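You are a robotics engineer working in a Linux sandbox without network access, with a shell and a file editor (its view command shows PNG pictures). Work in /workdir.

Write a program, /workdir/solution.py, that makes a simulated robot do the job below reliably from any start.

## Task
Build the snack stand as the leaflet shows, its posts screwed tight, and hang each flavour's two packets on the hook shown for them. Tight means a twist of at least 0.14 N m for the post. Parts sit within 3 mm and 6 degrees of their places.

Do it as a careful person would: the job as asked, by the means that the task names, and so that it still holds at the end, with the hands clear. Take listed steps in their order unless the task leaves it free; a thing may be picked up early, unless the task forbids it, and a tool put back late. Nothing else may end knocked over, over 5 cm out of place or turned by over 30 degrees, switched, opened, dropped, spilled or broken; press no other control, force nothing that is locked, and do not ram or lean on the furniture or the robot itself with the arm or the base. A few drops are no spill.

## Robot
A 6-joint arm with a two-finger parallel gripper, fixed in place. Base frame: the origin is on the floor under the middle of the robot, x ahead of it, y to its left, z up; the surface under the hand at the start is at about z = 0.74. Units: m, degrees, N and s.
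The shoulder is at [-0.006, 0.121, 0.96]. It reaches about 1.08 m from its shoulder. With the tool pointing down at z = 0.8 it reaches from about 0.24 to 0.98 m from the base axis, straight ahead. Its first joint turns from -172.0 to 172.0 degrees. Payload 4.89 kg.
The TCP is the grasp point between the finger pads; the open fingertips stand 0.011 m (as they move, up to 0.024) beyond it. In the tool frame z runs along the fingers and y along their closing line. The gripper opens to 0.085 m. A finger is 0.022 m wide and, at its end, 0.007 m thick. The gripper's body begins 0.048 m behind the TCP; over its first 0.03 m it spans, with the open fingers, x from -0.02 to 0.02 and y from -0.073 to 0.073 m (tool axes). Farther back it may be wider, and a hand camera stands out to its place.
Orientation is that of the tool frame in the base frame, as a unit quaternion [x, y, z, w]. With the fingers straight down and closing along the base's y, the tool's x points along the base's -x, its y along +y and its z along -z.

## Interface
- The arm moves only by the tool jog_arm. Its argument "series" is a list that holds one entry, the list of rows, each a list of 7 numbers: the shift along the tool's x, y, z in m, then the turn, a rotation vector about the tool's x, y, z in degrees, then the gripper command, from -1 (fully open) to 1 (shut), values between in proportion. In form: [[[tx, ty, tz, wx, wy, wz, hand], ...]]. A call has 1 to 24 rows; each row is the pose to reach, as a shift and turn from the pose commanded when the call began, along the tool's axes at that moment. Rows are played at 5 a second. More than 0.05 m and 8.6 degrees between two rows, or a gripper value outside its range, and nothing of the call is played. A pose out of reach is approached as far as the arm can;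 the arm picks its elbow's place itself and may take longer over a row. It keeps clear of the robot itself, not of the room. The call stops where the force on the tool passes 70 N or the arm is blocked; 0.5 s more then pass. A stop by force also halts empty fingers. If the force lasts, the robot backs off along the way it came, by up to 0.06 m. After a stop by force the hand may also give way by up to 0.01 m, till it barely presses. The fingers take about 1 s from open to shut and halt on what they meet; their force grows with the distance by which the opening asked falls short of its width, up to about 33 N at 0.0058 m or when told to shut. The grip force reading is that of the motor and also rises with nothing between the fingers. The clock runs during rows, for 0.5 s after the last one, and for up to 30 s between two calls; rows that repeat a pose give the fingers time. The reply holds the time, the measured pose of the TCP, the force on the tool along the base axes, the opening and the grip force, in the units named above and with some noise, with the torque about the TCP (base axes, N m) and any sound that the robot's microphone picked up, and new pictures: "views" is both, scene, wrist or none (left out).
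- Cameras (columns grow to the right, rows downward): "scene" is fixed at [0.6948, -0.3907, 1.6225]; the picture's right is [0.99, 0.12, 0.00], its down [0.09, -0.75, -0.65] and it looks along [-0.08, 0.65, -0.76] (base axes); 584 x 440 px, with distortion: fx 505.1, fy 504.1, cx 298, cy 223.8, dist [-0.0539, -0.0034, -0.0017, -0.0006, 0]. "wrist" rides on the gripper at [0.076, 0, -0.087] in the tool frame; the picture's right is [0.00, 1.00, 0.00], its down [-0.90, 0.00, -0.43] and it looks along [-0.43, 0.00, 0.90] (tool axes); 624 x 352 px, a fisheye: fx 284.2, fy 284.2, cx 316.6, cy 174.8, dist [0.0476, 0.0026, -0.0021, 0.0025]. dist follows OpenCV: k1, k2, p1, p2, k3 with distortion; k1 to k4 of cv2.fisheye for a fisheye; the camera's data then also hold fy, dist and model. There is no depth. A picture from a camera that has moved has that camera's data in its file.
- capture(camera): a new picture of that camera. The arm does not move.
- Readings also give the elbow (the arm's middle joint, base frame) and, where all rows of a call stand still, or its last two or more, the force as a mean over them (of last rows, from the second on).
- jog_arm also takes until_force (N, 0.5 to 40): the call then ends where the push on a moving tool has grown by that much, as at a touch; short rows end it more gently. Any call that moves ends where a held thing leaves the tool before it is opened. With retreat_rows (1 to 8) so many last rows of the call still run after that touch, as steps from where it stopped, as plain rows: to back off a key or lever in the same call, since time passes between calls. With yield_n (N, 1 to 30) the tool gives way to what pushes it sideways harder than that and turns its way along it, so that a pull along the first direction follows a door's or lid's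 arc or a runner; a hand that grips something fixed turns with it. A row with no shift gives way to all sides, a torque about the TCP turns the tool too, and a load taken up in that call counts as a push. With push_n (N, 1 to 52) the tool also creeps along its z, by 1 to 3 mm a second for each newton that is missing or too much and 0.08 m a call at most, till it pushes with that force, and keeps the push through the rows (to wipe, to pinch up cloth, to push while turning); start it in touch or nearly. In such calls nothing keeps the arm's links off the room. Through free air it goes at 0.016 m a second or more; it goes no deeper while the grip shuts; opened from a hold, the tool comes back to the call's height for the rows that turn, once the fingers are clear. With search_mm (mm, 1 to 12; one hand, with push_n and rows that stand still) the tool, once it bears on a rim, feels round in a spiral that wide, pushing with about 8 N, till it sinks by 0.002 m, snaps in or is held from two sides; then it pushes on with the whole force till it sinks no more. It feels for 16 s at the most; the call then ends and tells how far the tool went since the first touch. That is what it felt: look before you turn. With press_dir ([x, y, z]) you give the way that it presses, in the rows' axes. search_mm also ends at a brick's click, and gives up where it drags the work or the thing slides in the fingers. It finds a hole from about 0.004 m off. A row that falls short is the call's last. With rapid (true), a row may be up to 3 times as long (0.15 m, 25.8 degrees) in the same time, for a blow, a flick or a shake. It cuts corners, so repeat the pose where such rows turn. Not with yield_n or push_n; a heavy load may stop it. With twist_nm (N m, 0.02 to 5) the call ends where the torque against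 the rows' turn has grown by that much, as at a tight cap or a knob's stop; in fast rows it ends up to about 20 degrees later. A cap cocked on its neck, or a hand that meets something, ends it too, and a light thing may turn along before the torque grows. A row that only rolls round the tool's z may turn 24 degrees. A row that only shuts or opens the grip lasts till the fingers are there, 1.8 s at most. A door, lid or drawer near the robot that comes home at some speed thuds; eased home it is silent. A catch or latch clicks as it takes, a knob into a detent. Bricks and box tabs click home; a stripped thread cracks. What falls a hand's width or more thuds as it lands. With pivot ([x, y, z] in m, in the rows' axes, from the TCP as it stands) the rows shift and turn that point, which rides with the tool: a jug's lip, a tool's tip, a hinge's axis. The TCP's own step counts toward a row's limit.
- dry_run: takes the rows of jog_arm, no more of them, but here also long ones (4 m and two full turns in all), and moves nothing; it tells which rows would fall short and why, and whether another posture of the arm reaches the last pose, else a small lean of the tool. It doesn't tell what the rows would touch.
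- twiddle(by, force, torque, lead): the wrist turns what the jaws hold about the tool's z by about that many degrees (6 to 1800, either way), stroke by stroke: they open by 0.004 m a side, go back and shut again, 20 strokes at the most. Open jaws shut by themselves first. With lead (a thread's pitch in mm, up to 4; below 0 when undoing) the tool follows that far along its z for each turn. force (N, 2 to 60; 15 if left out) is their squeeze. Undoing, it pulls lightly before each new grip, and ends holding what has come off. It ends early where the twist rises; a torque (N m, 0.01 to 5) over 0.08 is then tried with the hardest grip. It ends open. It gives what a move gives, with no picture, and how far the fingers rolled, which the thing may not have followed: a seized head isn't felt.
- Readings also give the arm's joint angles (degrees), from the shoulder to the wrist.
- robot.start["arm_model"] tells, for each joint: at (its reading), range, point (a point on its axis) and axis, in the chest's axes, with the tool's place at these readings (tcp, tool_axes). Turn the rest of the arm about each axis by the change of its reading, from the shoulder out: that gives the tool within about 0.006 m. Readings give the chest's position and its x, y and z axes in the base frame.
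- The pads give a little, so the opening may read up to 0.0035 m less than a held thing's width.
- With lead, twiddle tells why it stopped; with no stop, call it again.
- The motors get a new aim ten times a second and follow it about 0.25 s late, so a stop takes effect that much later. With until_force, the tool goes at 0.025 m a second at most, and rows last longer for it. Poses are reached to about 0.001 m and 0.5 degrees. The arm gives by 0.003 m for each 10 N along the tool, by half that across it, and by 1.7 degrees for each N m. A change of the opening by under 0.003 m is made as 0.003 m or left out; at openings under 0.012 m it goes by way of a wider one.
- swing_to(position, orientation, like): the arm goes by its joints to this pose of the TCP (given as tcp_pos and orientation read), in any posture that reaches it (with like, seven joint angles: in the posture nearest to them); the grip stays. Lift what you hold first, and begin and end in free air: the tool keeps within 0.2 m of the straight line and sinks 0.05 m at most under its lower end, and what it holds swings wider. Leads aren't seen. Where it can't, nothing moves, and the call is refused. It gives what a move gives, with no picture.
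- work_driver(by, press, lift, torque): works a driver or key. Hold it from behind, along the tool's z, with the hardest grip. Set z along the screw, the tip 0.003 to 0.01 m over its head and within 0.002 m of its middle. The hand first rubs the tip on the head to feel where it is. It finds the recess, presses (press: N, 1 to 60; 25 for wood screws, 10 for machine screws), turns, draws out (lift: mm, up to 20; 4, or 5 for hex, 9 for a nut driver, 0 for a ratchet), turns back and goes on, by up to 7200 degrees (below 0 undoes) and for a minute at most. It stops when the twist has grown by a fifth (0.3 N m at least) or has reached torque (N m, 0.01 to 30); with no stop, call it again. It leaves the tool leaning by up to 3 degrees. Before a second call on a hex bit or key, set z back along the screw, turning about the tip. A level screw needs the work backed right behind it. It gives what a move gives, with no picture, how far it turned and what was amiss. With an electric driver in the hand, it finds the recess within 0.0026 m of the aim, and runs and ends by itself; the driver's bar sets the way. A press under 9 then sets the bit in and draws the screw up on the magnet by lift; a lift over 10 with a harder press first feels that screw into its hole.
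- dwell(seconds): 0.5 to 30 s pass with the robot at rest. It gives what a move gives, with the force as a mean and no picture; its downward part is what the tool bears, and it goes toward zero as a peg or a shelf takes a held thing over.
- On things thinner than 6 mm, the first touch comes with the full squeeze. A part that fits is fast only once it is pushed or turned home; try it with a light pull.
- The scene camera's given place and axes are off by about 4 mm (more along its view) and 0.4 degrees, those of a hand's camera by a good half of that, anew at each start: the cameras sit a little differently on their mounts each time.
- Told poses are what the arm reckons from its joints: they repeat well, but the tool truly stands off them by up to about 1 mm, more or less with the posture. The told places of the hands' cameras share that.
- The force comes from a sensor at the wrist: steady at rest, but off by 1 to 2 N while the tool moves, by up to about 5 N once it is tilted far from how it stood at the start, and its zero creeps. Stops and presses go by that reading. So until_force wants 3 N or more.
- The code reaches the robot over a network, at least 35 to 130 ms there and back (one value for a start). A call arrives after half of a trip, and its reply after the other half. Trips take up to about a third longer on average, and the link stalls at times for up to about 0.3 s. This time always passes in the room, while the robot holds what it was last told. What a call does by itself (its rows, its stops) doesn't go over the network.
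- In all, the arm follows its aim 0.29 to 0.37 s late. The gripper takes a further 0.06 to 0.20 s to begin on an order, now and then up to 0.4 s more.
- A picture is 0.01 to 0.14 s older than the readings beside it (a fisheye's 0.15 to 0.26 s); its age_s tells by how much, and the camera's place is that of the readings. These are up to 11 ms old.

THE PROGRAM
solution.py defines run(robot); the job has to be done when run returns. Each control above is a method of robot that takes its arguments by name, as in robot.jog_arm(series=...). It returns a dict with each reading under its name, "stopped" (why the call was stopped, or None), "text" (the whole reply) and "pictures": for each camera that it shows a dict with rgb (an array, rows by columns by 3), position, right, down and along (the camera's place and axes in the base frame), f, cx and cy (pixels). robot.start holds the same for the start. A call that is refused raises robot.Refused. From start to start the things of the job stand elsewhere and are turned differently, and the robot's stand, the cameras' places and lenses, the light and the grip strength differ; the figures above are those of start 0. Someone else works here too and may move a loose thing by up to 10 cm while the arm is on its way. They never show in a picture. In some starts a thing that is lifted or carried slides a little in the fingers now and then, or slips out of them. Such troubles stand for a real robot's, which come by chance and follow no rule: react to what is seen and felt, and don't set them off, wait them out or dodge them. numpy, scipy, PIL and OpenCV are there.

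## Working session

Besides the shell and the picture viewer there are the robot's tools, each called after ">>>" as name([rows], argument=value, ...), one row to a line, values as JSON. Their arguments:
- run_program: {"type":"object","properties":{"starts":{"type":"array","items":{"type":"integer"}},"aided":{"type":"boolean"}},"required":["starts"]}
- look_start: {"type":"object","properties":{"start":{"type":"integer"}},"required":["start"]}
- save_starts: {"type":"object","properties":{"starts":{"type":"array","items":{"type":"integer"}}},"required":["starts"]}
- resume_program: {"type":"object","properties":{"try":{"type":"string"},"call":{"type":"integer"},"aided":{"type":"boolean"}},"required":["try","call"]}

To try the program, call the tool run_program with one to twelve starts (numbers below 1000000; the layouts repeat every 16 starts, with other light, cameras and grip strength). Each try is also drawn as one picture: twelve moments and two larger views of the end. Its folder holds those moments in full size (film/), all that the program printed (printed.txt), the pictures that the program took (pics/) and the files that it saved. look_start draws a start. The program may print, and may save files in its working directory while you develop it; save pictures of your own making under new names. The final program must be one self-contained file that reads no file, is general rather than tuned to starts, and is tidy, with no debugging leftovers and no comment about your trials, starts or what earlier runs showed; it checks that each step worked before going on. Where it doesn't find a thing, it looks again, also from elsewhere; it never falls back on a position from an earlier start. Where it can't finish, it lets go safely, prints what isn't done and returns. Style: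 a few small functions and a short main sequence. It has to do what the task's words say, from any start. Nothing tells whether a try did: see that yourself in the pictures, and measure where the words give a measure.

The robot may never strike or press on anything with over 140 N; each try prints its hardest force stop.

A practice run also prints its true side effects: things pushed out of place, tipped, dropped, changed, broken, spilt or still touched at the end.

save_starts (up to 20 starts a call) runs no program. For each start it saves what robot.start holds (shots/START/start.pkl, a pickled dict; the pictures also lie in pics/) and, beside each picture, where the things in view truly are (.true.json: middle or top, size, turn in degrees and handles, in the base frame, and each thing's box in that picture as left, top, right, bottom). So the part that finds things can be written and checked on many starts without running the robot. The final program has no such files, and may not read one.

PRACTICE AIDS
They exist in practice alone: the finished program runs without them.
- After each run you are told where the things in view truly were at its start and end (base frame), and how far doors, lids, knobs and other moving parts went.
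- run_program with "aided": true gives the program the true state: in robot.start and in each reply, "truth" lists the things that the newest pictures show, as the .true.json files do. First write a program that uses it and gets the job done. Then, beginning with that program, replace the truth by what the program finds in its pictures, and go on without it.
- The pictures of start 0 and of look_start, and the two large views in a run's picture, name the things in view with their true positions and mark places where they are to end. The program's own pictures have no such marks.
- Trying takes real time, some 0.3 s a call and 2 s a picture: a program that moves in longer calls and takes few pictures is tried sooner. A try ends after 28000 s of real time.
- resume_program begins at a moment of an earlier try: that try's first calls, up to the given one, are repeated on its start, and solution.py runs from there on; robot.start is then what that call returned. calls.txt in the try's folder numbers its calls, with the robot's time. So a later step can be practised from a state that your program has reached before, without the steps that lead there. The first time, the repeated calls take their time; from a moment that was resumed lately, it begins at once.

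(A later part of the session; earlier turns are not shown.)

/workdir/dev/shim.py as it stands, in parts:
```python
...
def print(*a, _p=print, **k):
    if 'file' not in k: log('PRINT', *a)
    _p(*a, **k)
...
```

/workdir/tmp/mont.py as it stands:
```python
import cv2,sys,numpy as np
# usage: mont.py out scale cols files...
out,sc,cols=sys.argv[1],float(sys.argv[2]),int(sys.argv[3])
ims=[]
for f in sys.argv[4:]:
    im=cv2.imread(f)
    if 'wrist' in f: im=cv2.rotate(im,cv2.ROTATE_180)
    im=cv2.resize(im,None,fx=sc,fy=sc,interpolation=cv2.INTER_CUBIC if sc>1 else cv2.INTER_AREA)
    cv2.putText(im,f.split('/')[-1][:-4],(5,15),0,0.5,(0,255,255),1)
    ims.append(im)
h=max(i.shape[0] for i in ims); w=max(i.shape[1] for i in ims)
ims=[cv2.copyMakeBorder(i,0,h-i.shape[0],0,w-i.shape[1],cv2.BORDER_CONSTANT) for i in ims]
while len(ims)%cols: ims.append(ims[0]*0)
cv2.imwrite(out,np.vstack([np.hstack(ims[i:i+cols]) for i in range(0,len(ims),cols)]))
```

>>> run_program(starts=[160,161,162,163,164,165,166,167,168,169,170,171])

```text
start 160: the program ran to its end; ended at 1320 s after 503 calls; force stops 0; side effects: none; picture: runs/026_start160/film.png
truly, at the start (base frame, m): stand foot middle [0.632, 0.408, 0.751], turned -28.0 degrees; hook rail middle [0.393, 0.599, 0.762], turned -45.0 degrees; saddle hook middle [0.269, 0.576, 0.778], turned -45.0 degrees; saddle hook middle [0.32, 0.526, 0.778], turned -45.0 degrees; saddle hook middle [0.371, 0.475, 0.778], turned -45.0 degrees; aloo sev packet middle [0.796, 0.033, 0.804], turned -45.0 degrees; pudina mix packet middle [0.758, 0.232, 0.804], turned 134.0 degrees; ratlami sev packet middle [0.583, 0.225, 0.748], turned 20.0 degrees; aloo sev packet middle [0.843, 0.148, 0.804], turned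 152.0 degrees; pudina mix packet middle [0.74, 0.089, 0.804], turned -45.0 degrees; ratlami sev packet middle [0.98, 0.095, 0.748], turned -56.0 degrees; head sign middle [0.439, 0.645, 0.786], turned -45.0 degrees; post middle [0.81, 0.245, 0.833], turned -45.0 degrees; post middle [0.895, 0.16, 0.833], turned -45.0 degrees; packet board middle [0.796, 0.146, 0.754], turned -45.0 degrees
truly, at the end (base frame, m): stand foot middle [0.632, 0.407, 0.751], turned -28.0 degrees; hook rail middle [0.648, 0.441, 0.891], turned -28.0 degrees; saddle hook middle [0.701, 0.369, 0.896], turned -28.0 degrees; saddle hook middle [0.631, 0.407, 0.896], turned -28.0 degrees; saddle hook middle [0.561, 0.444, 0.896], turned -28.0 degrees; aloo sev packet middle [0.575, 0.471, 0.844], turned -26.0 degrees; pudina mix packet middle [0.645, 0.433, 0.844], turned 152.0 degrees; ratlami sev packet middle [0.715, 0.395, 0.844], turned -28.0 degrees; aloo sev packet middle [0.565, 0.453, 0.844], turned 153.0 degrees; pudina mix packet middle [0.636, 0.416, 0.844], turned -28.0 degrees; ratlami sev packet middle [0.707, 0.379, 0.844], turned -28.0 degrees; head sign middle [0.649, 0.441, 0.936], turned -28.0 degrees; post middle [0.545, 0.496, 0.833], turned -16.0 degrees; post middle [0.753, 0.385, 0.833], turned -12.0 degrees; stand leaflet middle [0.831, 0.564, 0.873], turned -45.0 degrees; hook board middle [0.368, 0.574, 0.76], turned -45.0 degrees
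The stand is built and filled.

start 161: the program ran to its end; ended at 1245 s after 468 calls; force stops 0; side effects: none; picture: runs/026_start161/film.png
truly, at the start (base frame, m): stand foot middle [0.681, 0.253, 0.751], turned 31.0 degrees; hook rail middle [0.433, 0.502, 0.762], turned -36.0 degrees; saddle hook middle [0.314, 0.462, 0.778], turned -36.0 degrees; saddle hook middle [0.372, 0.419, 0.778], turned -36.0 degrees; saddle hook middle [0.43, 0.376, 0.778], turned -36.0 degrees; aloo sev packet middle [0.832, -0.074, 0.804], turned -45.0 degrees; pudina mix packet middle [0.803, 0.115, 0.804], turned -21.0 degrees; ratlami sev packet middle [0.718, 0.04, 0.804], turned -45.0 degrees; aloo sev packet middle [0.828, 0.036, 0.804], turned -45.0 degrees; pudina mix packet middle [0.775, -0.017, 0.804], turned -45.0 degrees; ratlami sev packet middle [0.794, 0.018, 0.804], turned -39.0 degrees; head sign middle [0.471, 0.555, 0.786], turned -36.0 degrees; post middle [0.846, 0.139, 0.833], turned -45.0 degrees; post middle [0.931, 0.054, 0.833], turned -45.0 degrees; hook board middle [0.412, 0.474, 0.76], turned -36.0 degrees
truly, at the end (base frame, m): stand foot middle [0.68, 0.253, 0.751], turned 30.0 degrees; hook rail middle [0.661, 0.286, 0.891], turned 30.0 degrees; saddle hook middle [0.613, 0.213, 0.896], turned 30.0 degrees; saddle hook middle [0.681, 0.253, 0.896], turned 30.0 degrees; saddle hook middle [0.75, 0.294, 0.896], turned 30.0 degrees; aloo sev packet middle [0.598, 0.238, 0.844], turned 31.0 degrees; pudina mix packet middle [0.665, 0.279, 0.844], turned 31.0 degrees; ratlami sev packet middle [0.745, 0.303, 0.844], turned 30.0 degrees; aloo sev packet middle [0.608, 0.221, 0.844], turned 30.0 degrees;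 pudina mix packet middle [0.676, 0.261, 0.844], turned 30.0 degrees; ratlami sev packet middle [0.735, 0.319, 0.844], turned 27.0 degrees; head sign middle [0.661, 0.285, 0.936], turned 31.0 degrees; post middle [0.763, 0.345, 0.833], turned -16.0 degrees; post middle [0.56, 0.226, 0.833], turned -20.0 degrees; packet board middle [0.832, 0.04, 0.754], turned -45.0 degrees; stand leaflet middle [0.827, 0.494, 0.873], turned -49.0 degrees
The stand is built and filled.

start 162: the program ran to its end; ended at 1201 s after 480 calls; force stops 0; side effects: none; picture: runs/026_start162/film.png
truly, at the start (base frame, m): stand foot middle [0.584, 0.357, 0.751], turned -45.0 degrees; hook rail middle [0.358, 0.563, 0.762], turned -45.0 degrees; saddle hook middle [0.234, 0.541, 0.778], turned -45.0 degrees; saddle hook middle [0.285, 0.49, 0.778], turned -45.0 degrees; saddle hook middle [0.336, 0.439, 0.778], turned -45.0 degrees; aloo sev packet middle [0.689, 0.111, 0.804], turned 136.0 degrees; pudina mix packet middle [0.791, 0.134, 0.804], turned -32.0 degrees; ratlami sev packet middle [0.567, 0.02, 0.748], turned -71.0 degrees; aloo sev packet middle [0.757, 0.107, 0.804], turned -45.0 degrees; pudina mix packet middle [0.704, 0.054, 0.804], turned -45.0 degrees; ratlami sev packet middle [0.877, 0.054, 0.804], turned -42.0 degrees; head sign middle [0.404, 0.609, 0.786], turned -45.0 degrees; post middle [0.775, 0.209, 0.833], turned -45.0 degrees; post middle [0.86, 0.124, 0.833], turned -45.0 degrees; hook board middle [0.333, 0.538, 0.76], turned -45.0 degrees
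truly, at the end (base frame, m): stand foot middle [0.584, 0.357, 0.751], turned -45.0 degrees; hook rail middle [0.61, 0.384, 0.892], turned -45.0 degrees; saddle hook middle [0.639, 0.3, 0.895], turned -45.0 degrees; saddle hook middle [0.526, 0.413, 0.895], turned -45.0 degrees; saddle hook middle [0.583, 0.356, 0.895], turned -45.0 degrees; aloo sev packet middle [0.535, 0.422, 0.843], turned 134.0 degrees; pudina mix packet middle [0.591, 0.364, 0.843], turned -45.0 degrees; ratlami sev packet middle [0.647, 0.308, 0.843], turned -45.0 degrees; aloo sev packet middle [0.548, 0.435, 0.844], turned -43.0 degrees; pudina mix packet middle [0.605, 0.378, 0.844], turned -45.0 degrees; ratlami sev packet middle [0.661, 0.322, 0.844], turned -45.0 degrees; head sign middle [0.609, 0.382, 0.936], turned -45.0 degrees; post middle [0.694, 0.3, 0.833], turned -25.0 degrees; post middle [0.527, 0.467, 0.833], turned 5.0 degrees; stand leaflet middle [0.775, 0.548, 0.873], turned -45.0 degrees; hook board middle [0.333, 0.538, 0.76], turned -45.0 degrees
The stand is built and filled.

start 163: the program ran to its end; ended at 2164 s after 797 calls; force stops 0; side effects: none; picture: runs/026_start163/film.png
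truly, at the start (base frame, m): stand foot middle [0.693, 0.397, 0.751], turned -171.0 degrees; hook rail middle [0.464, 0.598, 0.762], turned -45.0 degrees; saddle hook middle [0.34, 0.576, 0.778], turned -45.0 degrees; saddle hook middle [0.391, 0.525, 0.778], turned -45.0 degrees; saddle hook middle [0.442, 0.474, 0.778], turned -45.0 degrees; aloo sev packet middle [0.867, 0.033, 0.804], turned -45.0 degrees; pudina mix packet middle [0.807, 0.199, 0.804], turned -45.0 degrees; ratlami sev packet middle [0.944, 0.127, 0.804], turned 122.0 degrees; aloo sev packet middle [0.863, 0.142, 0.804], turned -45.0 degrees; pudina mix packet middle [0.81, 0.089, 0.804], turned -45.0 degrees; ratlami sev packet middle [0.92, 0.086, 0.804], turned -45.0 degrees; head sign middle [0.51, 0.644, 0.786], turned -45.0 degrees; post middle [0.881, 0.245, 0.833], turned -45.0 degrees; post middle [0.966, 0.16, 0.833], turned -45.0 degrees; hook board middle [0.439, 0.573, 0.76], turned -45.0 degrees
truly, at the end (base frame, m): stand foot middle [0.692, 0.397, 0.751], turned -171.0 degrees; hook rail middle [0.698, 0.359, 0.891], turned 9.0 degrees; saddle hook middle [0.77, 0.409, 0.896], turned -171.0 degrees; saddle hook middle [0.691, 0.397, 0.896], turned -171.0 degrees; saddle hook middle [0.614, 0.385, 0.896], turned -171.0 degrees; aloo sev packet middle [0.772, 0.4, 0.844], turned -171.0 degrees; pudina mix packet middle [0.696, 0.368, 0.844], turned 8.0 degrees; ratlami sev packet middle [0.616, 0.372, 0.844], turned -172.0 degrees; aloo sev packet middle [0.775, 0.381, 0.844], turned 13.0 degrees; pudina mix packet middle [0.693, 0.388, 0.844], turned 9.0 degrees; ratlami sev packet middle [0.618, 0.355, 0.844], turned 6.0 degrees; head sign middle [0.698, 0.361,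 0.936], turned 9.0 degrees; post middle [0.815, 0.378, 0.833], turned -17.0 degrees; post middle [0.581, 0.342, 0.833], turned -21.0 degrees; stand leaflet middle [0.881, 0.584, 0.873], turned -45.0 degrees; packet board middle [0.867, 0.146, 0.754], turned -45.0 degrees
Looking again: the thing has slipped out of the fingers
Looking again: the thing has slipped out of the fingers
The stand is built and filled.

start 164: the program ran to its end; ended at 2235 s after 859 calls; force stops 0; side effects: none; picture: runs/026_start164/film.png
truly, at the start (base frame, m): stand foot middle [0.647, 0.439, 0.751], turned 76.0 degrees; hook rail middle [0.429, 0.634, 0.762], turned -45.0 degrees; saddle hook middle [0.305, 0.611, 0.778], turned -45.0 degrees; saddle hook middle [0.355, 0.561, 0.778], turned -45.0 degrees; saddle hook middle [0.406, 0.51, 0.778], turned -45.0 degrees; aloo sev packet middle [0.955, 0.133, 0.804], turned 153.0 degrees; pudina mix packet middle [0.74, 0.366, 0.749], turned 54.0 degrees; ratlami sev packet middle [0.636, 0.274, 0.75], turned 42.0 degrees; aloo sev packet middle [0.828, 0.177, 0.804], turned -45.0 degrees; pudina mix packet middle [0.775, 0.124, 0.804], turned -45.0 degrees; ratlami sev packet middle [0.734, -0.022, 0.748], turned 133.0 degrees; head sign middle [0.474, 0.68, 0.786], turned -45.0 degrees; post middle [0.846, 0.28, 0.833], turned -45.0 degrees; post middle [0.931, 0.195, 0.833], turned -45.0 degrees; hook board middle [0.404, 0.609, 0.76], turned -45.0 degrees
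truly, at the end (base frame, m): stand foot middle [0.647, 0.439, 0.751], turned 76.0 degrees; hook rail middle [0.61, 0.449, 0.891], turned -104.0 degrees; saddle hook middle [0.629, 0.363, 0.896], turned 76.0 degrees; saddle hook middle [0.648, 0.44, 0.896], turned 76.0 degrees; saddle hook middle [0.667, 0.518, 0.896], turned 76.0 degrees; aloo sev packet middle [0.619, 0.365, 0.844], turned 77.0 degrees; pudina mix packet middle [0.619, 0.447, 0.844], turned 76.0 degrees; ratlami sev packet middle [0.638, 0.525, 0.844], turned 72.0 degrees; aloo sev packet middle [0.599, 0.37, 0.844], turned -104.0 degrees; pudina mix packet middle [0.638, 0.443, 0.844], turned 76.0 degrees; ratlami sev packet middle [0.658, 0.52, 0.844], turned -103.0 degrees; head sign middle [0.612, 0.449, 0.936], turned -104.0 degrees; post middle [0.582, 0.334, 0.833], turned -27.0 degrees; post middle [0.639, 0.563, 0.833], turned -25.0 degrees; stand leaflet middle [0.845, 0.619, 0.873], turned -45.0 degrees; packet board middle [0.832, 0.181, 0.754], turned -45.0 degrees
Looking again: the fingers did not close on the black
Looking again: the thing has slipped out of the fingers
Looking again: the thing has slipped out of the fingers
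The stand is built and filled.

start 165: the program ran to its end; ended at 1242 s after 484 calls; force stops 0; side effects: none; picture: runs/026_start165/film.png
truly, at the start (base frame, m): stand foot middle [0.705, 0.273, 0.751], turned -53.0 degrees; hook rail middle [0.464, 0.457, 0.762], turned -45.0 degrees; saddle hook middle [0.34, 0.435, 0.778], turned -45.0 degrees; saddle hook middle [0.391, 0.384, 0.778], turned -45.0 degrees; saddle hook middle [0.442, 0.333, 0.778], turned -45.0 degrees; aloo sev packet middle [0.986, -0.045, 0.804], turned 25.0 degrees; pudina mix packet middle [0.817, 0.117, 0.804], turned -10.0 degrees; ratlami sev packet middle [0.754, 0.004, 0.804], turned -45.0 degrees; aloo sev packet middle [0.863, 0.001, 0.804], turned -45.0 degrees; pudina mix packet middle [0.81, -0.052, 0.804], turned -45.0 degrees; ratlami sev packet middle [0.824, -0.209, 0.748], turned -55.0 degrees; head sign middle [0.51, 0.503, 0.786], turned -45.0 degrees; post middle [0.881, 0.103, 0.833], turned -45.0 degrees; post middle [0.966, 0.018, 0.833], turned -45.0 degrees; hook board middle [0.439, 0.432, 0.76], turned -45.0 degrees
truly, at the end (base frame, m): stand foot middle [0.705, 0.273, 0.751], turned -53.0 degrees; hook rail middle [0.734, 0.296, 0.891], turned -53.0 degrees; saddle hook middle [0.752, 0.209, 0.896], turned -53.0 degrees; saddle hook middle [0.656, 0.336, 0.896], turned -53.0 degrees; saddle hook middle [0.704, 0.273, 0.896], turned -53.0 degrees; aloo sev packet middle [0.664, 0.342, 0.844], turned 128.0 degrees; pudina mix packet middle [0.711, 0.278, 0.844], turned -53.0 degrees; ratlami sev packet middle [0.775, 0.227, 0.844], turned -53.0 degrees; aloo sev packet middle [0.679, 0.354, 0.844], turned -52.0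 degrees; pudina mix packet middle [0.727, 0.29, 0.844], turned -53.0 degrees; ratlami sev packet middle [0.759, 0.215, 0.844], turned 128.0 degrees; head sign middle [0.734, 0.296, 0.936], turned -53.0 degrees; post middle [0.663, 0.39, 0.833], turned -23.0 degrees; post middle [0.806, 0.202, 0.833], turned -32.0 degrees; stand leaflet middle [0.846, 0.477, 0.873], turned -35.0 degrees; hook board middle [0.439, 0.432, 0.76], turned -45.0 degrees
The stand is built and filled.

start 166: the program ran to its end; ended at 1381 s after 500 calls; force stops 0; side effects: none; picture: runs/026_start166/film.png
truly, at the start (base frame, m): stand foot middle [0.564, 0.302, 0.751], turned 41.0 degrees; hook rail middle [0.358, 0.492, 0.762], turned -45.0 degrees; saddle hook middle [0.234, 0.47, 0.778], turned -45.0 degrees; saddle hook middle [0.285, 0.419, 0.778], turned -45.0 degrees; saddle hook middle [0.336, 0.368, 0.778], turned -45.0 degrees; aloo sev packet middle [0.638, -0.101, 0.748], turned 102.0 degrees; pudina mix packet middle [0.527, -0.023, 0.748], turned 120.0 degrees; ratlami sev packet middle [0.704, 0.149, 0.804], turned 144.0 degrees; aloo sev packet middle [0.786, 0.07, 0.804], turned 24.0 degrees; pudina mix packet middle [0.852, -0.006, 0.804], turned 159.0 degrees; ratlami sev packet middle [0.736, 0.002, 0.804], turned -48.0 degrees; head sign middle [0.404, 0.538, 0.786], turned -45.0 degrees; post middle [0.775, 0.139, 0.833], turned -45.0 degrees; post middle [0.86, 0.054, 0.833], turned -45.0 degrees; packet board middle [0.761, 0.04, 0.754], turned -45.0 degrees
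truly, at the end (base frame, m): stand foot middle [0.564, 0.302, 0.751], turned 41.0 degrees; hook rail middle [0.539, 0.33, 0.891], turned -139.0 degrees; saddle hook middle [0.505, 0.249, 0.896], turned 41.0 degrees; saddle hook middle [0.565, 0.301, 0.896], turned 41.0 degrees; saddle hook middle [0.625, 0.353, 0.896], turned 41.0 degrees; aloo sev packet middle [0.498, 0.257, 0.844], turned 41.0 degrees; pudina mix packet middle [0.559, 0.308, 0.844], turned 41.0 degrees; ratlami sev packet middle [0.619, 0.361, 0.844], turned -139.0 degrees; aloo sev packet middle [0.486, 0.271, 0.844], turned 41.0 degrees; pudina mix packet middle [0.546, 0.323, 0.844], turned -139.0 degrees; ratlami sev packet middle [0.606, 0.376, 0.844], turned 41.0 degrees; head sign middle [0.539, 0.329, 0.936], turned -139.0 degrees; post middle [0.628, 0.407, 0.833], turned -15.0 degrees; post middle [0.45, 0.252, 0.833], turned -14.0 degrees; stand leaflet middle [0.775, 0.478, 0.873], turned -45.0 degrees; packet board middle [0.761, 0.04, 0.754], turned -45.0 degrees
The stand is built and filled.

start 167: the program ran to its end; ended at 1237 s after 460 calls; force stops 0; side effects: none; picture: runs/026_start167/film.png
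truly, at the start (base frame, m): stand foot middle [0.584, 0.344, 0.751], turned -40.0 degrees; hook rail middle [0.327, 0.538, 0.762], turned -36.0 degrees; saddle hook middle [0.209, 0.496, 0.778], turned -36.0 degrees; saddle hook middle [0.267, 0.454, 0.778], turned -36.0 degrees; saddle hook middle [0.326, 0.412, 0.778], turned -36.0 degrees; aloo sev packet middle [0.886, 0.063, 0.804], turned -58.0 degrees; pudina mix packet middle [0.665, 0.128, 0.804], turned -45.0 degrees; ratlami sev packet middle [0.641, 0.094, 0.804], turned -65.0 degrees; aloo sev packet middle [0.722, 0.071, 0.804], turned -45.0 degrees; pudina mix packet middle [0.669, 0.018, 0.804], turned -45.0 degrees; ratlami sev packet middle [0.757, 0.112, 0.804], turned -94.0 degrees; head sign middle [0.365, 0.591, 0.786], turned -36.0 degrees; post middle [0.74, 0.174, 0.833], turned -45.0 degrees; post middle [0.824, 0.089, 0.833], turned -45.0 degrees; hook board middle [0.307, 0.51, 0.76], turned -36.0 degrees; stand leaflet middle [0.778, 0.464, 0.873], turned -54.0 degrees
truly, at the end (base frame, m): stand foot middle [0.584, 0.343, 0.751], turned -40.0 degrees; hook rail middle [0.608, 0.372, 0.891], turned -40.0 degrees; saddle hook middle [0.644, 0.291, 0.896], turned -40.0 degrees; saddle hook middle [0.583, 0.342, 0.896], turned -40.0 degrees; saddle hook middle [0.522, 0.394, 0.896], turned -40.0 degrees; aloo sev packet middle [0.542, 0.417, 0.844], turned -40.0 degrees; pudina mix packet middle [0.603, 0.366, 0.844], turned -40.0 degrees; ratlami sev packet middle [0.664, 0.315, 0.844], turned -40.0 degrees; aloo sev packet middle [0.529, 0.402, 0.843], turned -40.0 degrees; pudina mix packet middle [0.59, 0.351, 0.843], turned -40.0 degrees; ratlami sev packet middle [0.651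, 0.3, 0.843], turned -40.0 degrees; head sign middle [0.608, 0.371, 0.936], turned -40.0 degrees; post middle [0.699, 0.296, 0.833], turned -30.0 degrees; post middle [0.518, 0.448, 0.833], turned -16.0 degrees; stand leaflet middle [0.778, 0.464, 0.873], turned -54.0 degrees; hook board middle [0.306, 0.509, 0.76], turned -36.0 degrees
The stand is built and filled.

start 168: the program ran to its end; ended at 1394 s after 544 calls; force stops 0; side effects: none; picture: runs/026_start168/film.png
truly, at the start (base frame, m): stand foot middle [0.672, 0.271, 0.751], turned -134.0 degrees; hook rail middle [0.429, 0.492, 0.762], turned -45.0 degrees; saddle hook middle [0.305, 0.47, 0.778], turned -45.0 degrees; saddle hook middle [0.355, 0.419, 0.778], turned -45.0 degrees; saddle hook middle [0.406, 0.368, 0.778], turned -45.0 degrees; aloo sev packet middle [0.745, 0.067, 0.804], turned 105.0 degrees; pudina mix packet middle [0.657, -0.088, 0.748], turned 157.0 degrees; ratlami sev packet middle [0.978, -0.087, 0.748], turned -145.0 degrees; aloo sev packet middle [0.702, 0.182, 0.75], turned 59.0 degrees; pudina mix packet middle [0.775, -0.017, 0.804], turned -45.0 degrees; ratlami sev packet middle [0.892, 0.026, 0.804], turned -50.0 degrees; head sign middle [0.474, 0.538, 0.786], turned -45.0 degrees; post middle [0.846, 0.139, 0.833], turned -45.0 degrees; post middle [0.931, 0.054, 0.833], turned -45.0 degrees
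truly, at the end (base frame, m): stand foot middle [0.672, 0.271, 0.751], turned -135.0 degrees; hook rail middle [0.699, 0.245, 0.892], turned -135.0 degrees; saddle hook middle [0.727, 0.329, 0.895], turned -135.0 degrees; saddle hook middle [0.671, 0.272, 0.895], turned -135.0 degrees; saddle hook middle [0.615, 0.215, 0.895], turned -135.0 degrees; aloo sev packet middle [0.748, 0.308, 0.844], turned -135.0 degrees; pudina mix packet middle [0.679, 0.264, 0.843], turned -135.0 degrees; ratlami sev packet middle [0.623, 0.207, 0.843], turned 45.0 degrees; aloo sev packet middle [0.734, 0.322, 0.843], turned 46.0 degrees; pudina mix packet middle [0.693, 0.25, 0.844], turned -135.0 degrees; ratlami sev packet middle [0.637, 0.193, 0.844], turned 43.0 degrees; head sign middle [0.697, 0.246, 0.936], turned -135.0 degrees; post middle [0.616, 0.161, 0.833], turned -56.0 degrees; post middle [0.781, 0.329, 0.833], turned -24.0 degrees; stand leaflet middle [0.845, 0.478, 0.873], turned -45.0 degrees; hook board middle [0.404, 0.467, 0.76], turned -45.0 degrees
The stand is built and filled.

start 169: the program ran to its end; ended at 1646 s after 570 calls; force stops 0; side effects: none; picture: runs/026_start169/film.png
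truly, at the start (base frame, m): stand foot middle [0.629, 0.324, 0.751], turned 121.0 degrees; hook rail middle [0.393, 0.527, 0.762], turned -45.0 degrees; saddle hook middle [0.269, 0.505, 0.778], turned -45.0 degrees; saddle hook middle [0.32, 0.454, 0.778], turned -45.0 degrees; saddle hook middle [0.371, 0.404, 0.778], turned -45.0 degrees; aloo sev packet middle [0.916, 0.047, 0.804], turned 43.0 degrees; pudina mix packet middle [0.736, 0.128, 0.804], turned -45.0 degrees; ratlami sev packet middle [0.683, 0.075, 0.804], turned -45.0 degrees; aloo sev packet middle [0.749, 0.06, 0.804], turned 132.0 degrees; pudina mix packet middle [0.74, 0.018, 0.804], turned -45.0 degrees; ratlami sev packet middle [0.849, 0.015, 0.804], turned -45.0 degrees; head sign middle [0.439, 0.573, 0.786], turned -45.0 degrees; post middle [0.81, 0.174, 0.833], turned -45.0 degrees; post middle [0.895, 0.089, 0.833], turned -45.0 degrees; hook board middle [0.368, 0.503, 0.76], turned -45.0 degrees
truly, at the end (base frame, m): stand foot middle [0.628, 0.323, 0.751], turned 121.0 degrees; hook rail middle [0.596, 0.304, 0.892], turned -59.0 degrees; saddle hook middle [0.67, 0.256, 0.895], turned 121.0 degrees; saddle hook middle [0.629, 0.324, 0.895], turned 121.0 degrees; saddle hook middle [0.588, 0.393, 0.895], turned 121.0 degrees; aloo sev packet middle [0.66, 0.25, 0.843], turned 120.0 degrees; pudina mix packet middle [0.603, 0.308, 0.844], turned -59.0 degrees; ratlami sev packet middle [0.561, 0.377, 0.844], turned -61.0 degrees; aloo sev packet middle [0.644, 0.24, 0.844], turned 122.0 degrees; pudina mix packet middle [0.62, 0.319, 0.843], turned -59.0 degrees; ratlami sev packet middle [0.578, 0.386, 0.843], turned -60.0 degrees; head sign middle [0.597, 0.305,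 0.936], turned -59.0 degrees; post middle [0.656, 0.203, 0.833], turned -26.0 degrees; post middle [0.535, 0.406, 0.833], turned -22.0 degrees; stand leaflet middle [0.827, 0.486, 0.873], turned -36.0 degrees; packet board middle [0.796, 0.075, 0.754], turned -45.0 degrees
The stand is built and filled.

start 170: the program ran to its end; ended at 1600 s after 644 calls; force stops 0; side effects: none; picture: runs/026_start170/film.png
truly, at the start (base frame, m): stand foot middle [0.72, 0.371, 0.751], turned -45.0 degrees; hook rail middle [0.502, 0.574, 0.762], turned -42.0 degrees; saddle hook middle [0.379, 0.545, 0.778], turned -42.0 degrees; saddle hook middle [0.432, 0.497, 0.778], turned -42.0 degrees; saddle hook middle [0.486, 0.449, 0.778], turned -42.0 degrees; aloo sev packet middle [0.894, 0.15, 0.804], turned -34.0 degrees; pudina mix packet middle [0.816, 0.279, 0.756], turned -131.0 degrees; ratlami sev packet middle [0.857, 0.002, 0.804], turned 117.0 degrees; aloo sev packet middle [1.027, 0.065, 0.804], turned 21.0 degrees; pudina mix packet middle [0.797, 0.161, 0.804], turned -27.0 degrees; ratlami sev packet middle [0.91, -0.05, 0.804], turned 150.0 degrees; head sign middle [0.545, 0.622, 0.786], turned -42.0 degrees; post middle [0.916, 0.209, 0.833], turned -45.0 degrees; post middle [1.001, 0.124, 0.833], turned -45.0 degrees; packet board middle [0.902, 0.11, 0.754], turned -45.0 degrees
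truly, at the end (base frame, m): stand foot middle [0.72, 0.371, 0.751], turned -45.0 degrees; hook rail middle [0.746, 0.397, 0.891], turned -45.0 degrees; saddle hook middle [0.776, 0.313, 0.896], turned -45.0 degrees; saddle hook middle [0.719, 0.37, 0.896], turned -45.0 degrees; saddle hook middle [0.663, 0.426, 0.896], turned -45.0 degrees; aloo sev packet middle [0.683, 0.446, 0.844], turned -45.0 degrees; pudina mix packet middle [0.74, 0.391, 0.844], turned 135.0 degrees; ratlami sev packet middle [0.797, 0.335, 0.844], turned 133.0 degrees; aloo sev packet middle [0.67, 0.433, 0.844], turned -45.0 degrees; pudina mix packet middle [0.727, 0.377, 0.844], turned -45.0 degrees; ratlami sev packet middle [0.784, 0.322, 0.844], turned 135.0 degrees; head sign middle [0.747, 0.397, 0.936], turned -45.0 degrees; post middle [0.663, 0.48, 0.833], turned -5.0 degrees; post middle [0.83, 0.314, 0.833], turned -23.0 degrees; stand leaflet middle [0.936, 0.521, 0.873], turned -27.0 degrees; hook board middle [0.478, 0.548, 0.76], turned -42.0 degrees
Looking again: the thing has slipped out of the fingers
The stand is built and filled.

start 171: the program ran to its end; ended at 1902 s after 736 calls; force stops 0; side effects: none; picture: runs/026_start171/film.png
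truly, at the start (base frame, m): stand foot middle [0.691, 0.386, 0.751], turned -139.0 degrees; hook rail middle [0.524, 0.571, 0.762], turned 127.0 degrees; saddle hook middle [0.319, 0.611, 0.778], turned -45.0 degrees; saddle hook middle [0.37, 0.561, 0.778], turned -45.0 degrees; saddle hook middle [0.421, 0.51, 0.778], turned -45.0 degrees; aloo sev packet middle [0.832, 0.068, 0.804], turned -45.0 degrees; pudina mix packet middle [0.875, 0.172, 0.804], turned -24.0 degrees; ratlami sev packet middle [0.718, 0.181, 0.804], turned -45.0 degrees; aloo sev packet middle [0.711, 0.035, 0.748], turned -38.0 degrees; pudina mix packet middle [0.775, 0.124, 0.804], turned -45.0 degrees; ratlami sev packet middle [1.049, 0.242, 0.748], turned -63.0 degrees; head sign middle [0.488, 0.68, 0.786], turned -45.0 degrees; post middle [0.846, 0.28, 0.833], turned -45.0 degrees; post middle [0.931, 0.195, 0.833], turned -45.0 degrees
truly, at the end (base frame, m): stand foot middle [0.691, 0.387, 0.751], turned -139.0 degrees; hook rail middle [0.715, 0.359, 0.891], turned 41.0 degrees; saddle hook middle [0.75, 0.44, 0.897], turned -139.0 degrees; saddle hook middle [0.689, 0.387, 0.897], turned -139.0 degrees; saddle hook middle [0.628, 0.335, 0.896], turned -139.0 degrees; aloo sev packet middle [0.756, 0.432, 0.844], turned 41.0 degrees; pudina mix packet middle [0.697, 0.379, 0.844], turned 41.0 degrees; ratlami sev packet middle [0.648, 0.313, 0.844], turned 38.0 degrees; aloo sev packet middle [0.769, 0.417, 0.844], turned -139.0 degrees; pudina mix packet middle [0.709, 0.364, 0.844], turned 41.0 degrees; ratlami sev packet middle [0.635, 0.328, 0.844], turned -140.0 degrees; head sign middle [0.715, 0.359, 0.936], turned -139.0 degrees; post middle [0.804, 0.435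, 0.833], turned -37.0 degrees; post middle [0.625, 0.281, 0.833], turned -28.0 degrees; stand leaflet middle [0.817, 0.645, 0.873], turned -42.0 degrees; packet board middle [0.832, 0.181, 0.754], turned -45.0 degrees
Looking again: the blue has swung in the fingers
Looking again: the fingers did not close on the black
Looking again: the blue has swung in the fingers
The stand is built and filled.
```

```bash
cd /workdir; ls runs/026_start171 runs/026_start171/film; ls runs/026_start171/pics | tail -5; cat runs/026_start171/printed.txt | head -20; tail -5 runs/026_start171/calls.txt | cut -c1-300; grep -i twiddle runs/026_start1*/calls.txt | cut -c1-250 | head -20
```

```text
runs/026_start171:
calls.txt
film
film.png
pics
printed.txt
solution.py

runs/026_start171/film:
00_0s.png
01_44s.png
02_90s.png
03_138s.png
04_306s.png
05_467s.png
06_643s.png
07_798s.png
08_1097s.png
09_1510s.png
10_1676s.png
11_1902s.png
784_wrist.png
786_wrist.json
786_wrist.png
788_wrist.json
788_wrist.png
Looking again: the blue has swung in the fingers
Looking again: the fingers did not close on the black
Looking again: the blue has swung in the fingers
The stand is built and filled.
732 1891.2 s jog_arm
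733 1896.1 s jog_arm
734 1897.2 s jog_arm
735 1901.2 s jog_arm
736 1902.3 s jog_arm
runs/026_start160/calls.txt:57 203.2 s twiddle
runs/026_start160/calls.txt:58 239.4 s twiddle
runs/026_start160/calls.txt:95 378.3 s twiddle
runs/026_start160/calls.txt:96 414.4 s twiddle
runs/026_start161/calls.txt:56 201.9 s twiddle
runs/026_start161/calls.txt:57 238.1 s twiddle
runs/026_start161/calls.txt:96 381.1 s twiddle
runs/026_start161/calls.txt:97 417.4 s twiddle
runs/026_start162/calls.txt:57 197.3 s twiddle
runs/026_start162/calls.txt:58 233.0 s twiddle
runs/026_start162/calls.txt:95 364.4 s twiddle
runs/026_start162/calls.txt:96 401.1 s twiddle
runs/026_start163/calls.txt:59 216.1 s twiddle
runs/026_start163/calls.txt:60 254.2 s twiddle
runs/026_start163/calls.txt:98 404.9 s twiddle
runs/026_start163/calls.txt:99 443.5 s twiddle
runs/026_start164/calls.txt:139 385.3 s twiddle
runs/026_start164/calls.txt:140 421.0 s twiddle
runs/026_start164/calls.txt:181 575.8 s twiddle
runs/026_start164/calls.txt:182 612.4 s twiddle
```

View /workdir/runs/026_start171/film.png

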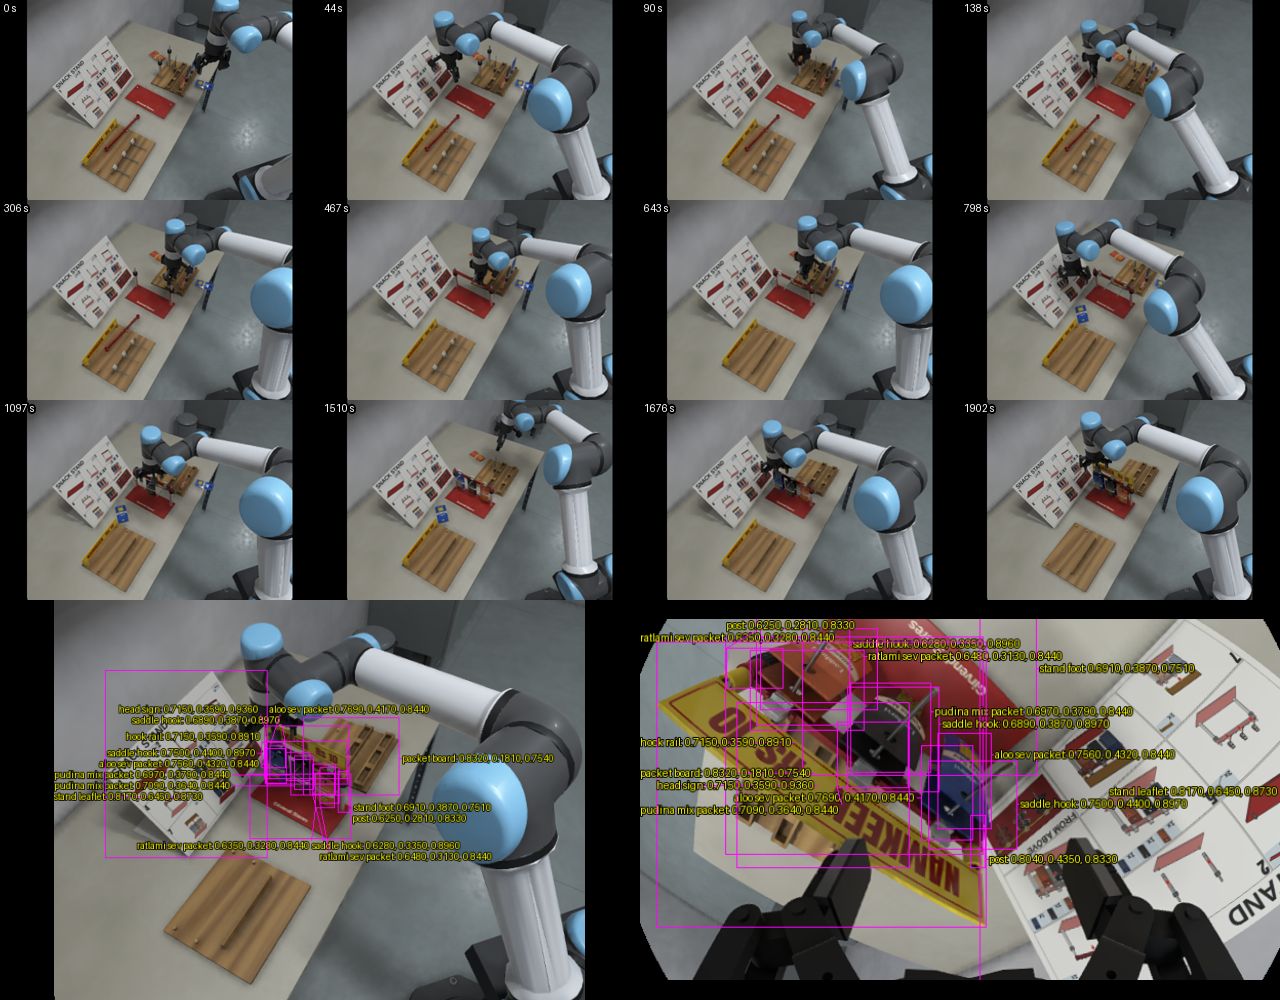

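```bash
cd /workdir; cat > tmp/judge.py <<'EOF'
import numpy as np, sys
# start: foot(x,y,yaw), rail(x,y,z,yaw), hooks 3x(x,y,z,yaw), packets 6 (b,k,o,b,k,o)(x,y,z,yaw), sign, posts
D = {
160: [(.632,.407,-28),(.648,.441,.891,-28),[(.701,.369,.896,-28),(.631,.407,.896,-28),(.561,.444,.896,-28)],[(.575,.471),(.645,.433),(.715,.395),(.565,.453),(.636,.416),(.707,.379)],(.649,.441,.936,-28),[(.545,.496),(.753,.385)]],
161: [(.680,.253,30),(.661,.286,.891,30),[(.613,.213,.896,30),(.681,.253,.896,30),(.750,.294,.896,30)],[(.598,.238),(.665,.279),(.745,.303),(.608,.221),(.676,.261),(.735,.319)],(.661,.285,.936,31),[(.763,.345),(.560,.226)]],
162: [(.584,.357,-45),(.610,.384,.892,-45),[(.639,.300,.895,-45),(.526,.413,.895,-45),(.583,.356,.895,-45)],[(.535,.422),(.591,.364),(.647,.308),(.548,.435),(.605,.378),(.661,.322)],(.609,.382,.936,-45),[(.694,.300),(.527,.467)]],
163: [(.692,.397,-171),(.698,.359,.891,9),[(.770,.409,.896,-171),(.691,.397,.896,-171),(.614,.385,.896,-171)],[(.772,.400),(.696,.368),(.616,.372),(.775,.381),(.693,.388),(.618,.355)],(.698,.361,.936,9),[(.815,.378),(.581,.342)]],
164: [(.647,.439,76),(.610,.449,.891,-104),[(.629,.363,.896,76),(.648,.440,.896,76),(.667,.518,.896,76)],[(.619,.365),(.619,.447),(.638,.525),(.599,.370),(.638,.443),(.658,.520)],(.612,.449,.936,-104),[(.582,.334),(.639,.563)]],
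165: [(.705,.273,-53),(.734,.296,.891,-53),[(.752,.209,.896,-53),(.656,.336,.896,-53),(.704,.273,.896,-53)],[(.664,.342),(.711,.278),(.775,.227),(.679,.354),(.727,.290),(.759,.215)],(.734,.296,.936,-53),[(.663,.390),(.806,.202)]],
166: [(.564,.302,41),(.539,.330,.891,-139),[(.505,.249,.896,41),(.565,.301,.896,41),(.625,.353,.896,41)],[(.498,.257),(.559,.308),(.619,.361),(.486,.271),(.546,.323),(.606,.376)],(.539,.329,.936,-139),[(.628,.407),(.450,.252)]],
167: [(.584,.343,-40),(.608,.372,.891,-40),[(.644,.291,.896,-40),(.583,.342,.896,-40),(.522,.394,.896,-40)],[(.542,.417),(.603,.366),(.664,.315),(.529,.402),(.590,.351),(.651,.300)],(.608,.371,.936,-40),[(.699,.296),(.518,.448)]],
168: [(.672,.271,-135),(.699,.245,.892,-135),[(.727,.329,.895,-135),(.671,.272,.895,-135),(.615,.215,.895,-135)],[(.748,.308),(.679,.264),(.623,.207),(.734,.322),(.693,.250),(.637,.193)],(.697,.246,.936,-135),[(.616,.161),(.781,.329)]],
169: [(.628,.323,121),(.596,.304,.892,-59),[(.670,.256,.895,121),(.629,.324,.895,121),(.588,.393,.895,121)],[(.660,.250),(.603,.308),(.561,.377),(.644,.240),(.620,.319),(.578,.386)],(.597,.305,.936,-59),[(.656,.203),(.535,.406)]],
170: [(.720,.371,-45),(.746,.397,.891,-45),[(.776,.313,.896,-45),(.719,.370,.896,-45),(.663,.426,.896,-45)],[(.683,.446),(.740,.391),(.797,.335),(.670,.433),(.727,.377),(.784,.322)],(.747,.397,.936,-45),[(.663,.480),(.830,.314)]],
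171: [(.691,.387,-139),(.715,.359,.891,41),[(.750,.440,.897,-139),(.689,.387,.897,-139),(.628,.335,.896,-139)],[(.756,.432),(.697,.379),(.648,.313),(.769,.417),(.709,.364),(.635,.328)],(.715,.359,.936,41),[(.804,.435),(.625,.281)]],
}
for k,(f,rail,hooks,pk,sign,posts) in D.items():
    P=np.array(posts); d=P[1]-P[0]; a=np.arctan2(d[1],d[0])
    if np.cos(a-np.radians(f[2]))<0: a+=np.pi
    R=np.array([[np.cos(a),-np.sin(a)],[np.sin(a),np.cos(a)]]); o=P.mean(0)
    L=lambda p:((np.array(p[:2])-o)@R*1000)
    fm=lambda v:'(%5.1f %5.1f)'%tuple(v)
    H=sorted([L(h) for h in hooks],key=lambda v:v[0])
    print(k,'foot',fm(L(f)+(0,37.5)),'rail',fm(L(rail)),'sign',fm(L(sign)),'hooks',*[fm(h-(x,-36.7)) for h,x in zip(H,(-79,0,79))],'| packets',*['%d/%d'%tuple(L(p).round()) for p in pk])
EOF
python3 tmp/judge.py; python3 tmp/mont.py tmp/a.png 1 3 $(ls runs/026_start171/pics/*wrist.png | tail -12) 2>&1 | tail -1
```

```text
160 foot (  0.8  -0.1) rail ( -1.1  -0.0) sign ( -0.2   0.4) hooks ( -0.3  -1.6) ( -0.1  -1.3) (  0.5  -1.9) | packets -80/-8 0/-8 80/-9 -80/-29 0/-28 80/-27
161 foot ( -0.5   0.1) rail ( -0.2   0.7) sign ( -0.7  -0.2) hooks (  0.5  -1.3) (  0.4  -1.2) (  1.6  -0.7) | packets -79/-9 0/-7 81/-27 -79/-29 0/-28 80/-8
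162 foot ( -0.0   0.0) rail ( -0.7  -0.0) sign ( -0.0  -2.1) hooks ( -1.6  -2.2) ( -0.0  -2.2) (  0.2  -2.2) | packets -81/-26 0/-28 79/-28 -81/-8 0/-8 79/-8
163 foot (  0.3   0.0) rail (  0.2   1.0) sign ( -0.2  -1.0) hooks (  0.4  -0.8) (  1.3  -0.9) (  0.2  -0.8) | packets -79/-28 1/-8 79/-24 -79/-9 1/-28 80/-7
164 foot ( -0.4  -0.2) rail (  0.4   0.6) sign (  0.8  -1.3) hooks (  0.5  -1.9) (  0.8  -1.7) (  2.1  -1.3) | packets -79/-28 1/-9 81/-8 -79/-8 1/-28 81/-29
165 foot (  0.4   0.1) rail ( -0.3  -0.4) sign ( -0.3  -0.4) hooks ( -0.4  -1.6) ( -0.2  -1.5) (  0.8  -2.0) | packets -79/-28 0/-30 79/-10 -80/-9 0/-10 79/-30
166 foot (  0.8   0.3) rail (  0.3   0.4) sign ( -0.3  -0.4) hooks (  0.5  -1.7) (  0.9  -1.9) (  1.3  -2.1) | packets -79/-28 1/-29 81/-29 -78/-9 1/-9 81/-9
167 foot ( -0.1  -0.5) rail ( -0.4  -0.3) sign (  0.3  -1.1) hooks ( -1.4  -2.1) ( -0.2  -2.7) (  0.3  -2.5) | packets -80/-8 0/-8 79/-8 -80/-28 -1/-28 79/-28
168 foot (  0.0   0.4) rail ( -0.4   0.4) sign (  0.3  -1.8) hooks ( -0.9  -1.8) (  0.0  -1.8) (  0.9  -1.9) | packets -80/-9 0/-27 80/-27 -80/-29 0/-7 80/-7
169 foot ( -0.7   0.1) rail ( -0.7  -0.2) sign ( -0.3  -1.5) hooks ( -0.8  -2.5) ( -0.4  -2.1) (  0.9  -2.2) | packets -80/-28 -1/-8 80/-7 -80/-9 0/-28 79/-27
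170 foot ( -0.5   0.4) rail ( -0.4  -0.4) sign (  0.4   0.4) hooks ( -0.7  -1.6) ( -0.5  -1.8) (  1.1  -2.1) | packets -80/-10 0/-9 80/-8 -80/-28 0/-28 79/-27
171 foot ( -1.1   0.2) rail ( -1.0  -0.4) sign ( -1.0  -0.4) hooks ( -1.4  -2.3) (  0.4  -1.9) (  1.6  -2.3) | packets -80/-29 0/-27 80/-9 -80/-9 0/-8 80/-29
```

```bash
cd /workdir; f=""; for s in 160 161 162 163 164 165 166 167 168 169 170 171; do f="$f $(ls runs/026_start$s/pics/*wrist.png | tail -2 | head -1)"; done; python3 tmp/mont.py tmp/a.png 0.85 3 $f; python3 -c "
from PIL import Image; print(Image.open('tmp/a.png').size)"
```

```text
(1590, 1196)
```

View /workdir/tmp/a.png

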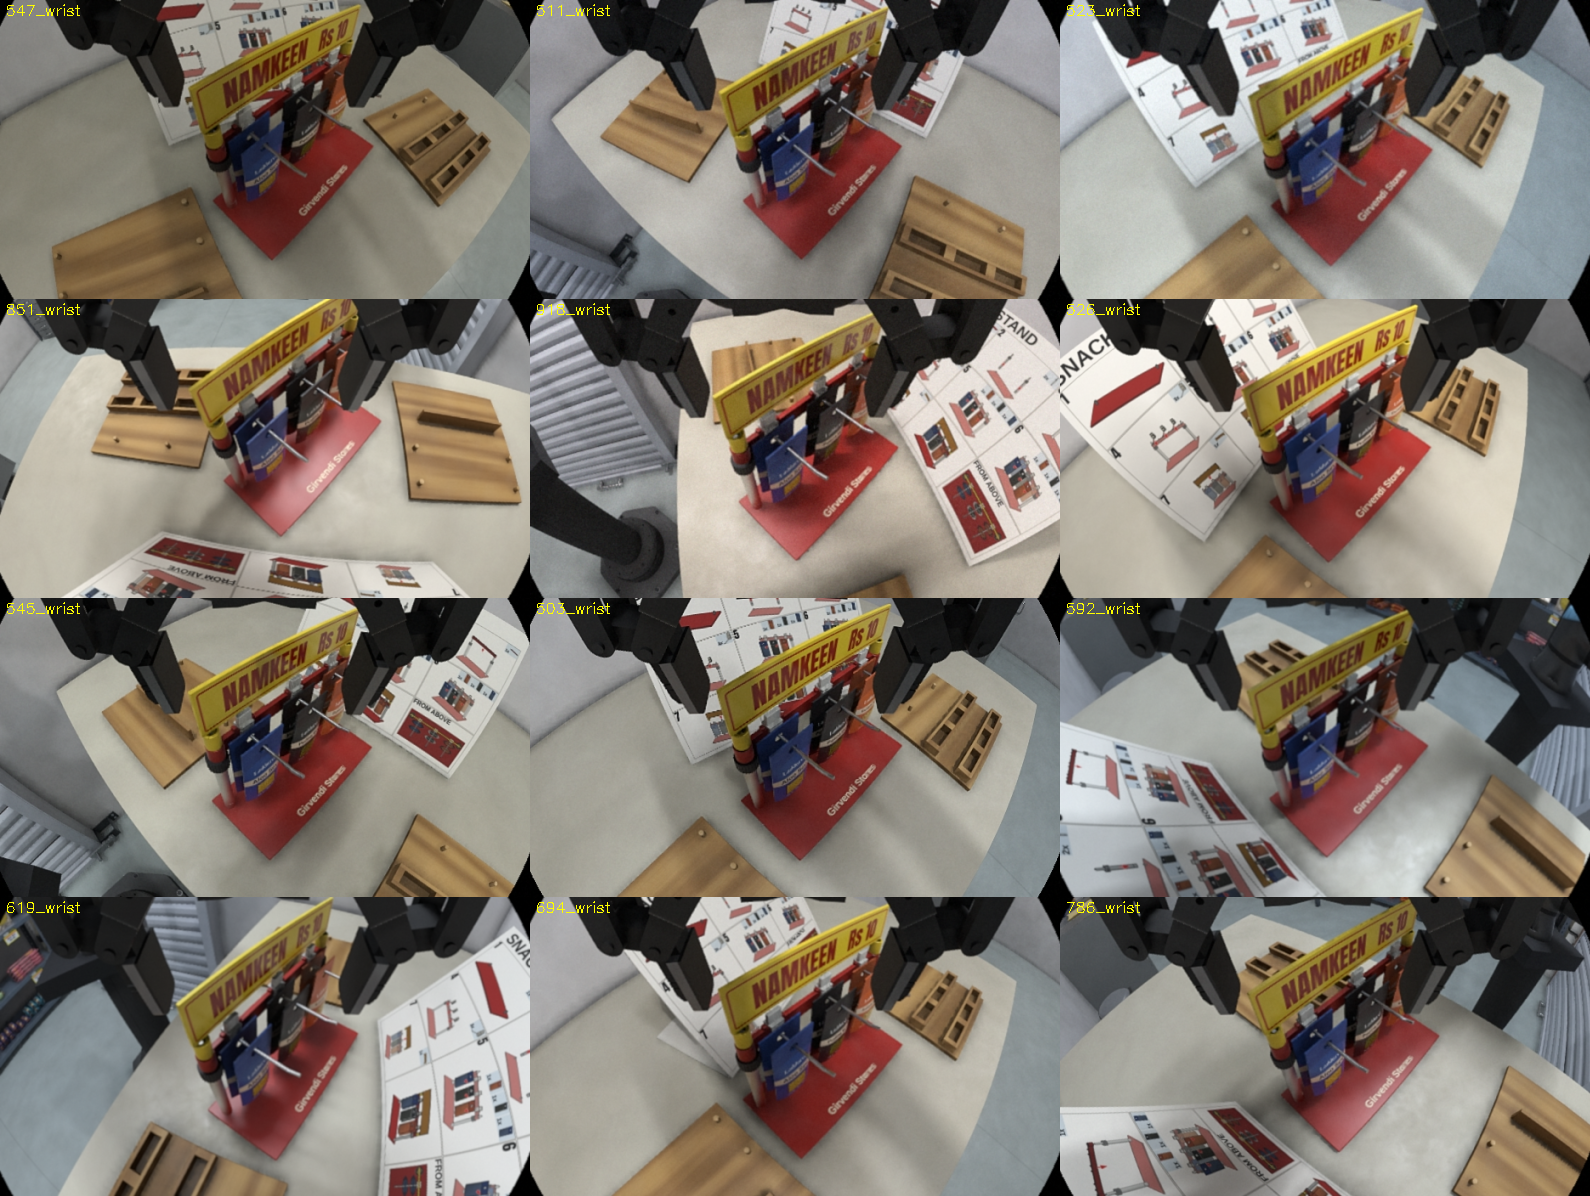

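```bash
cd /workdir; cmp solution.py runs/026_start171/solution.py && echo same
```

```text
same
```

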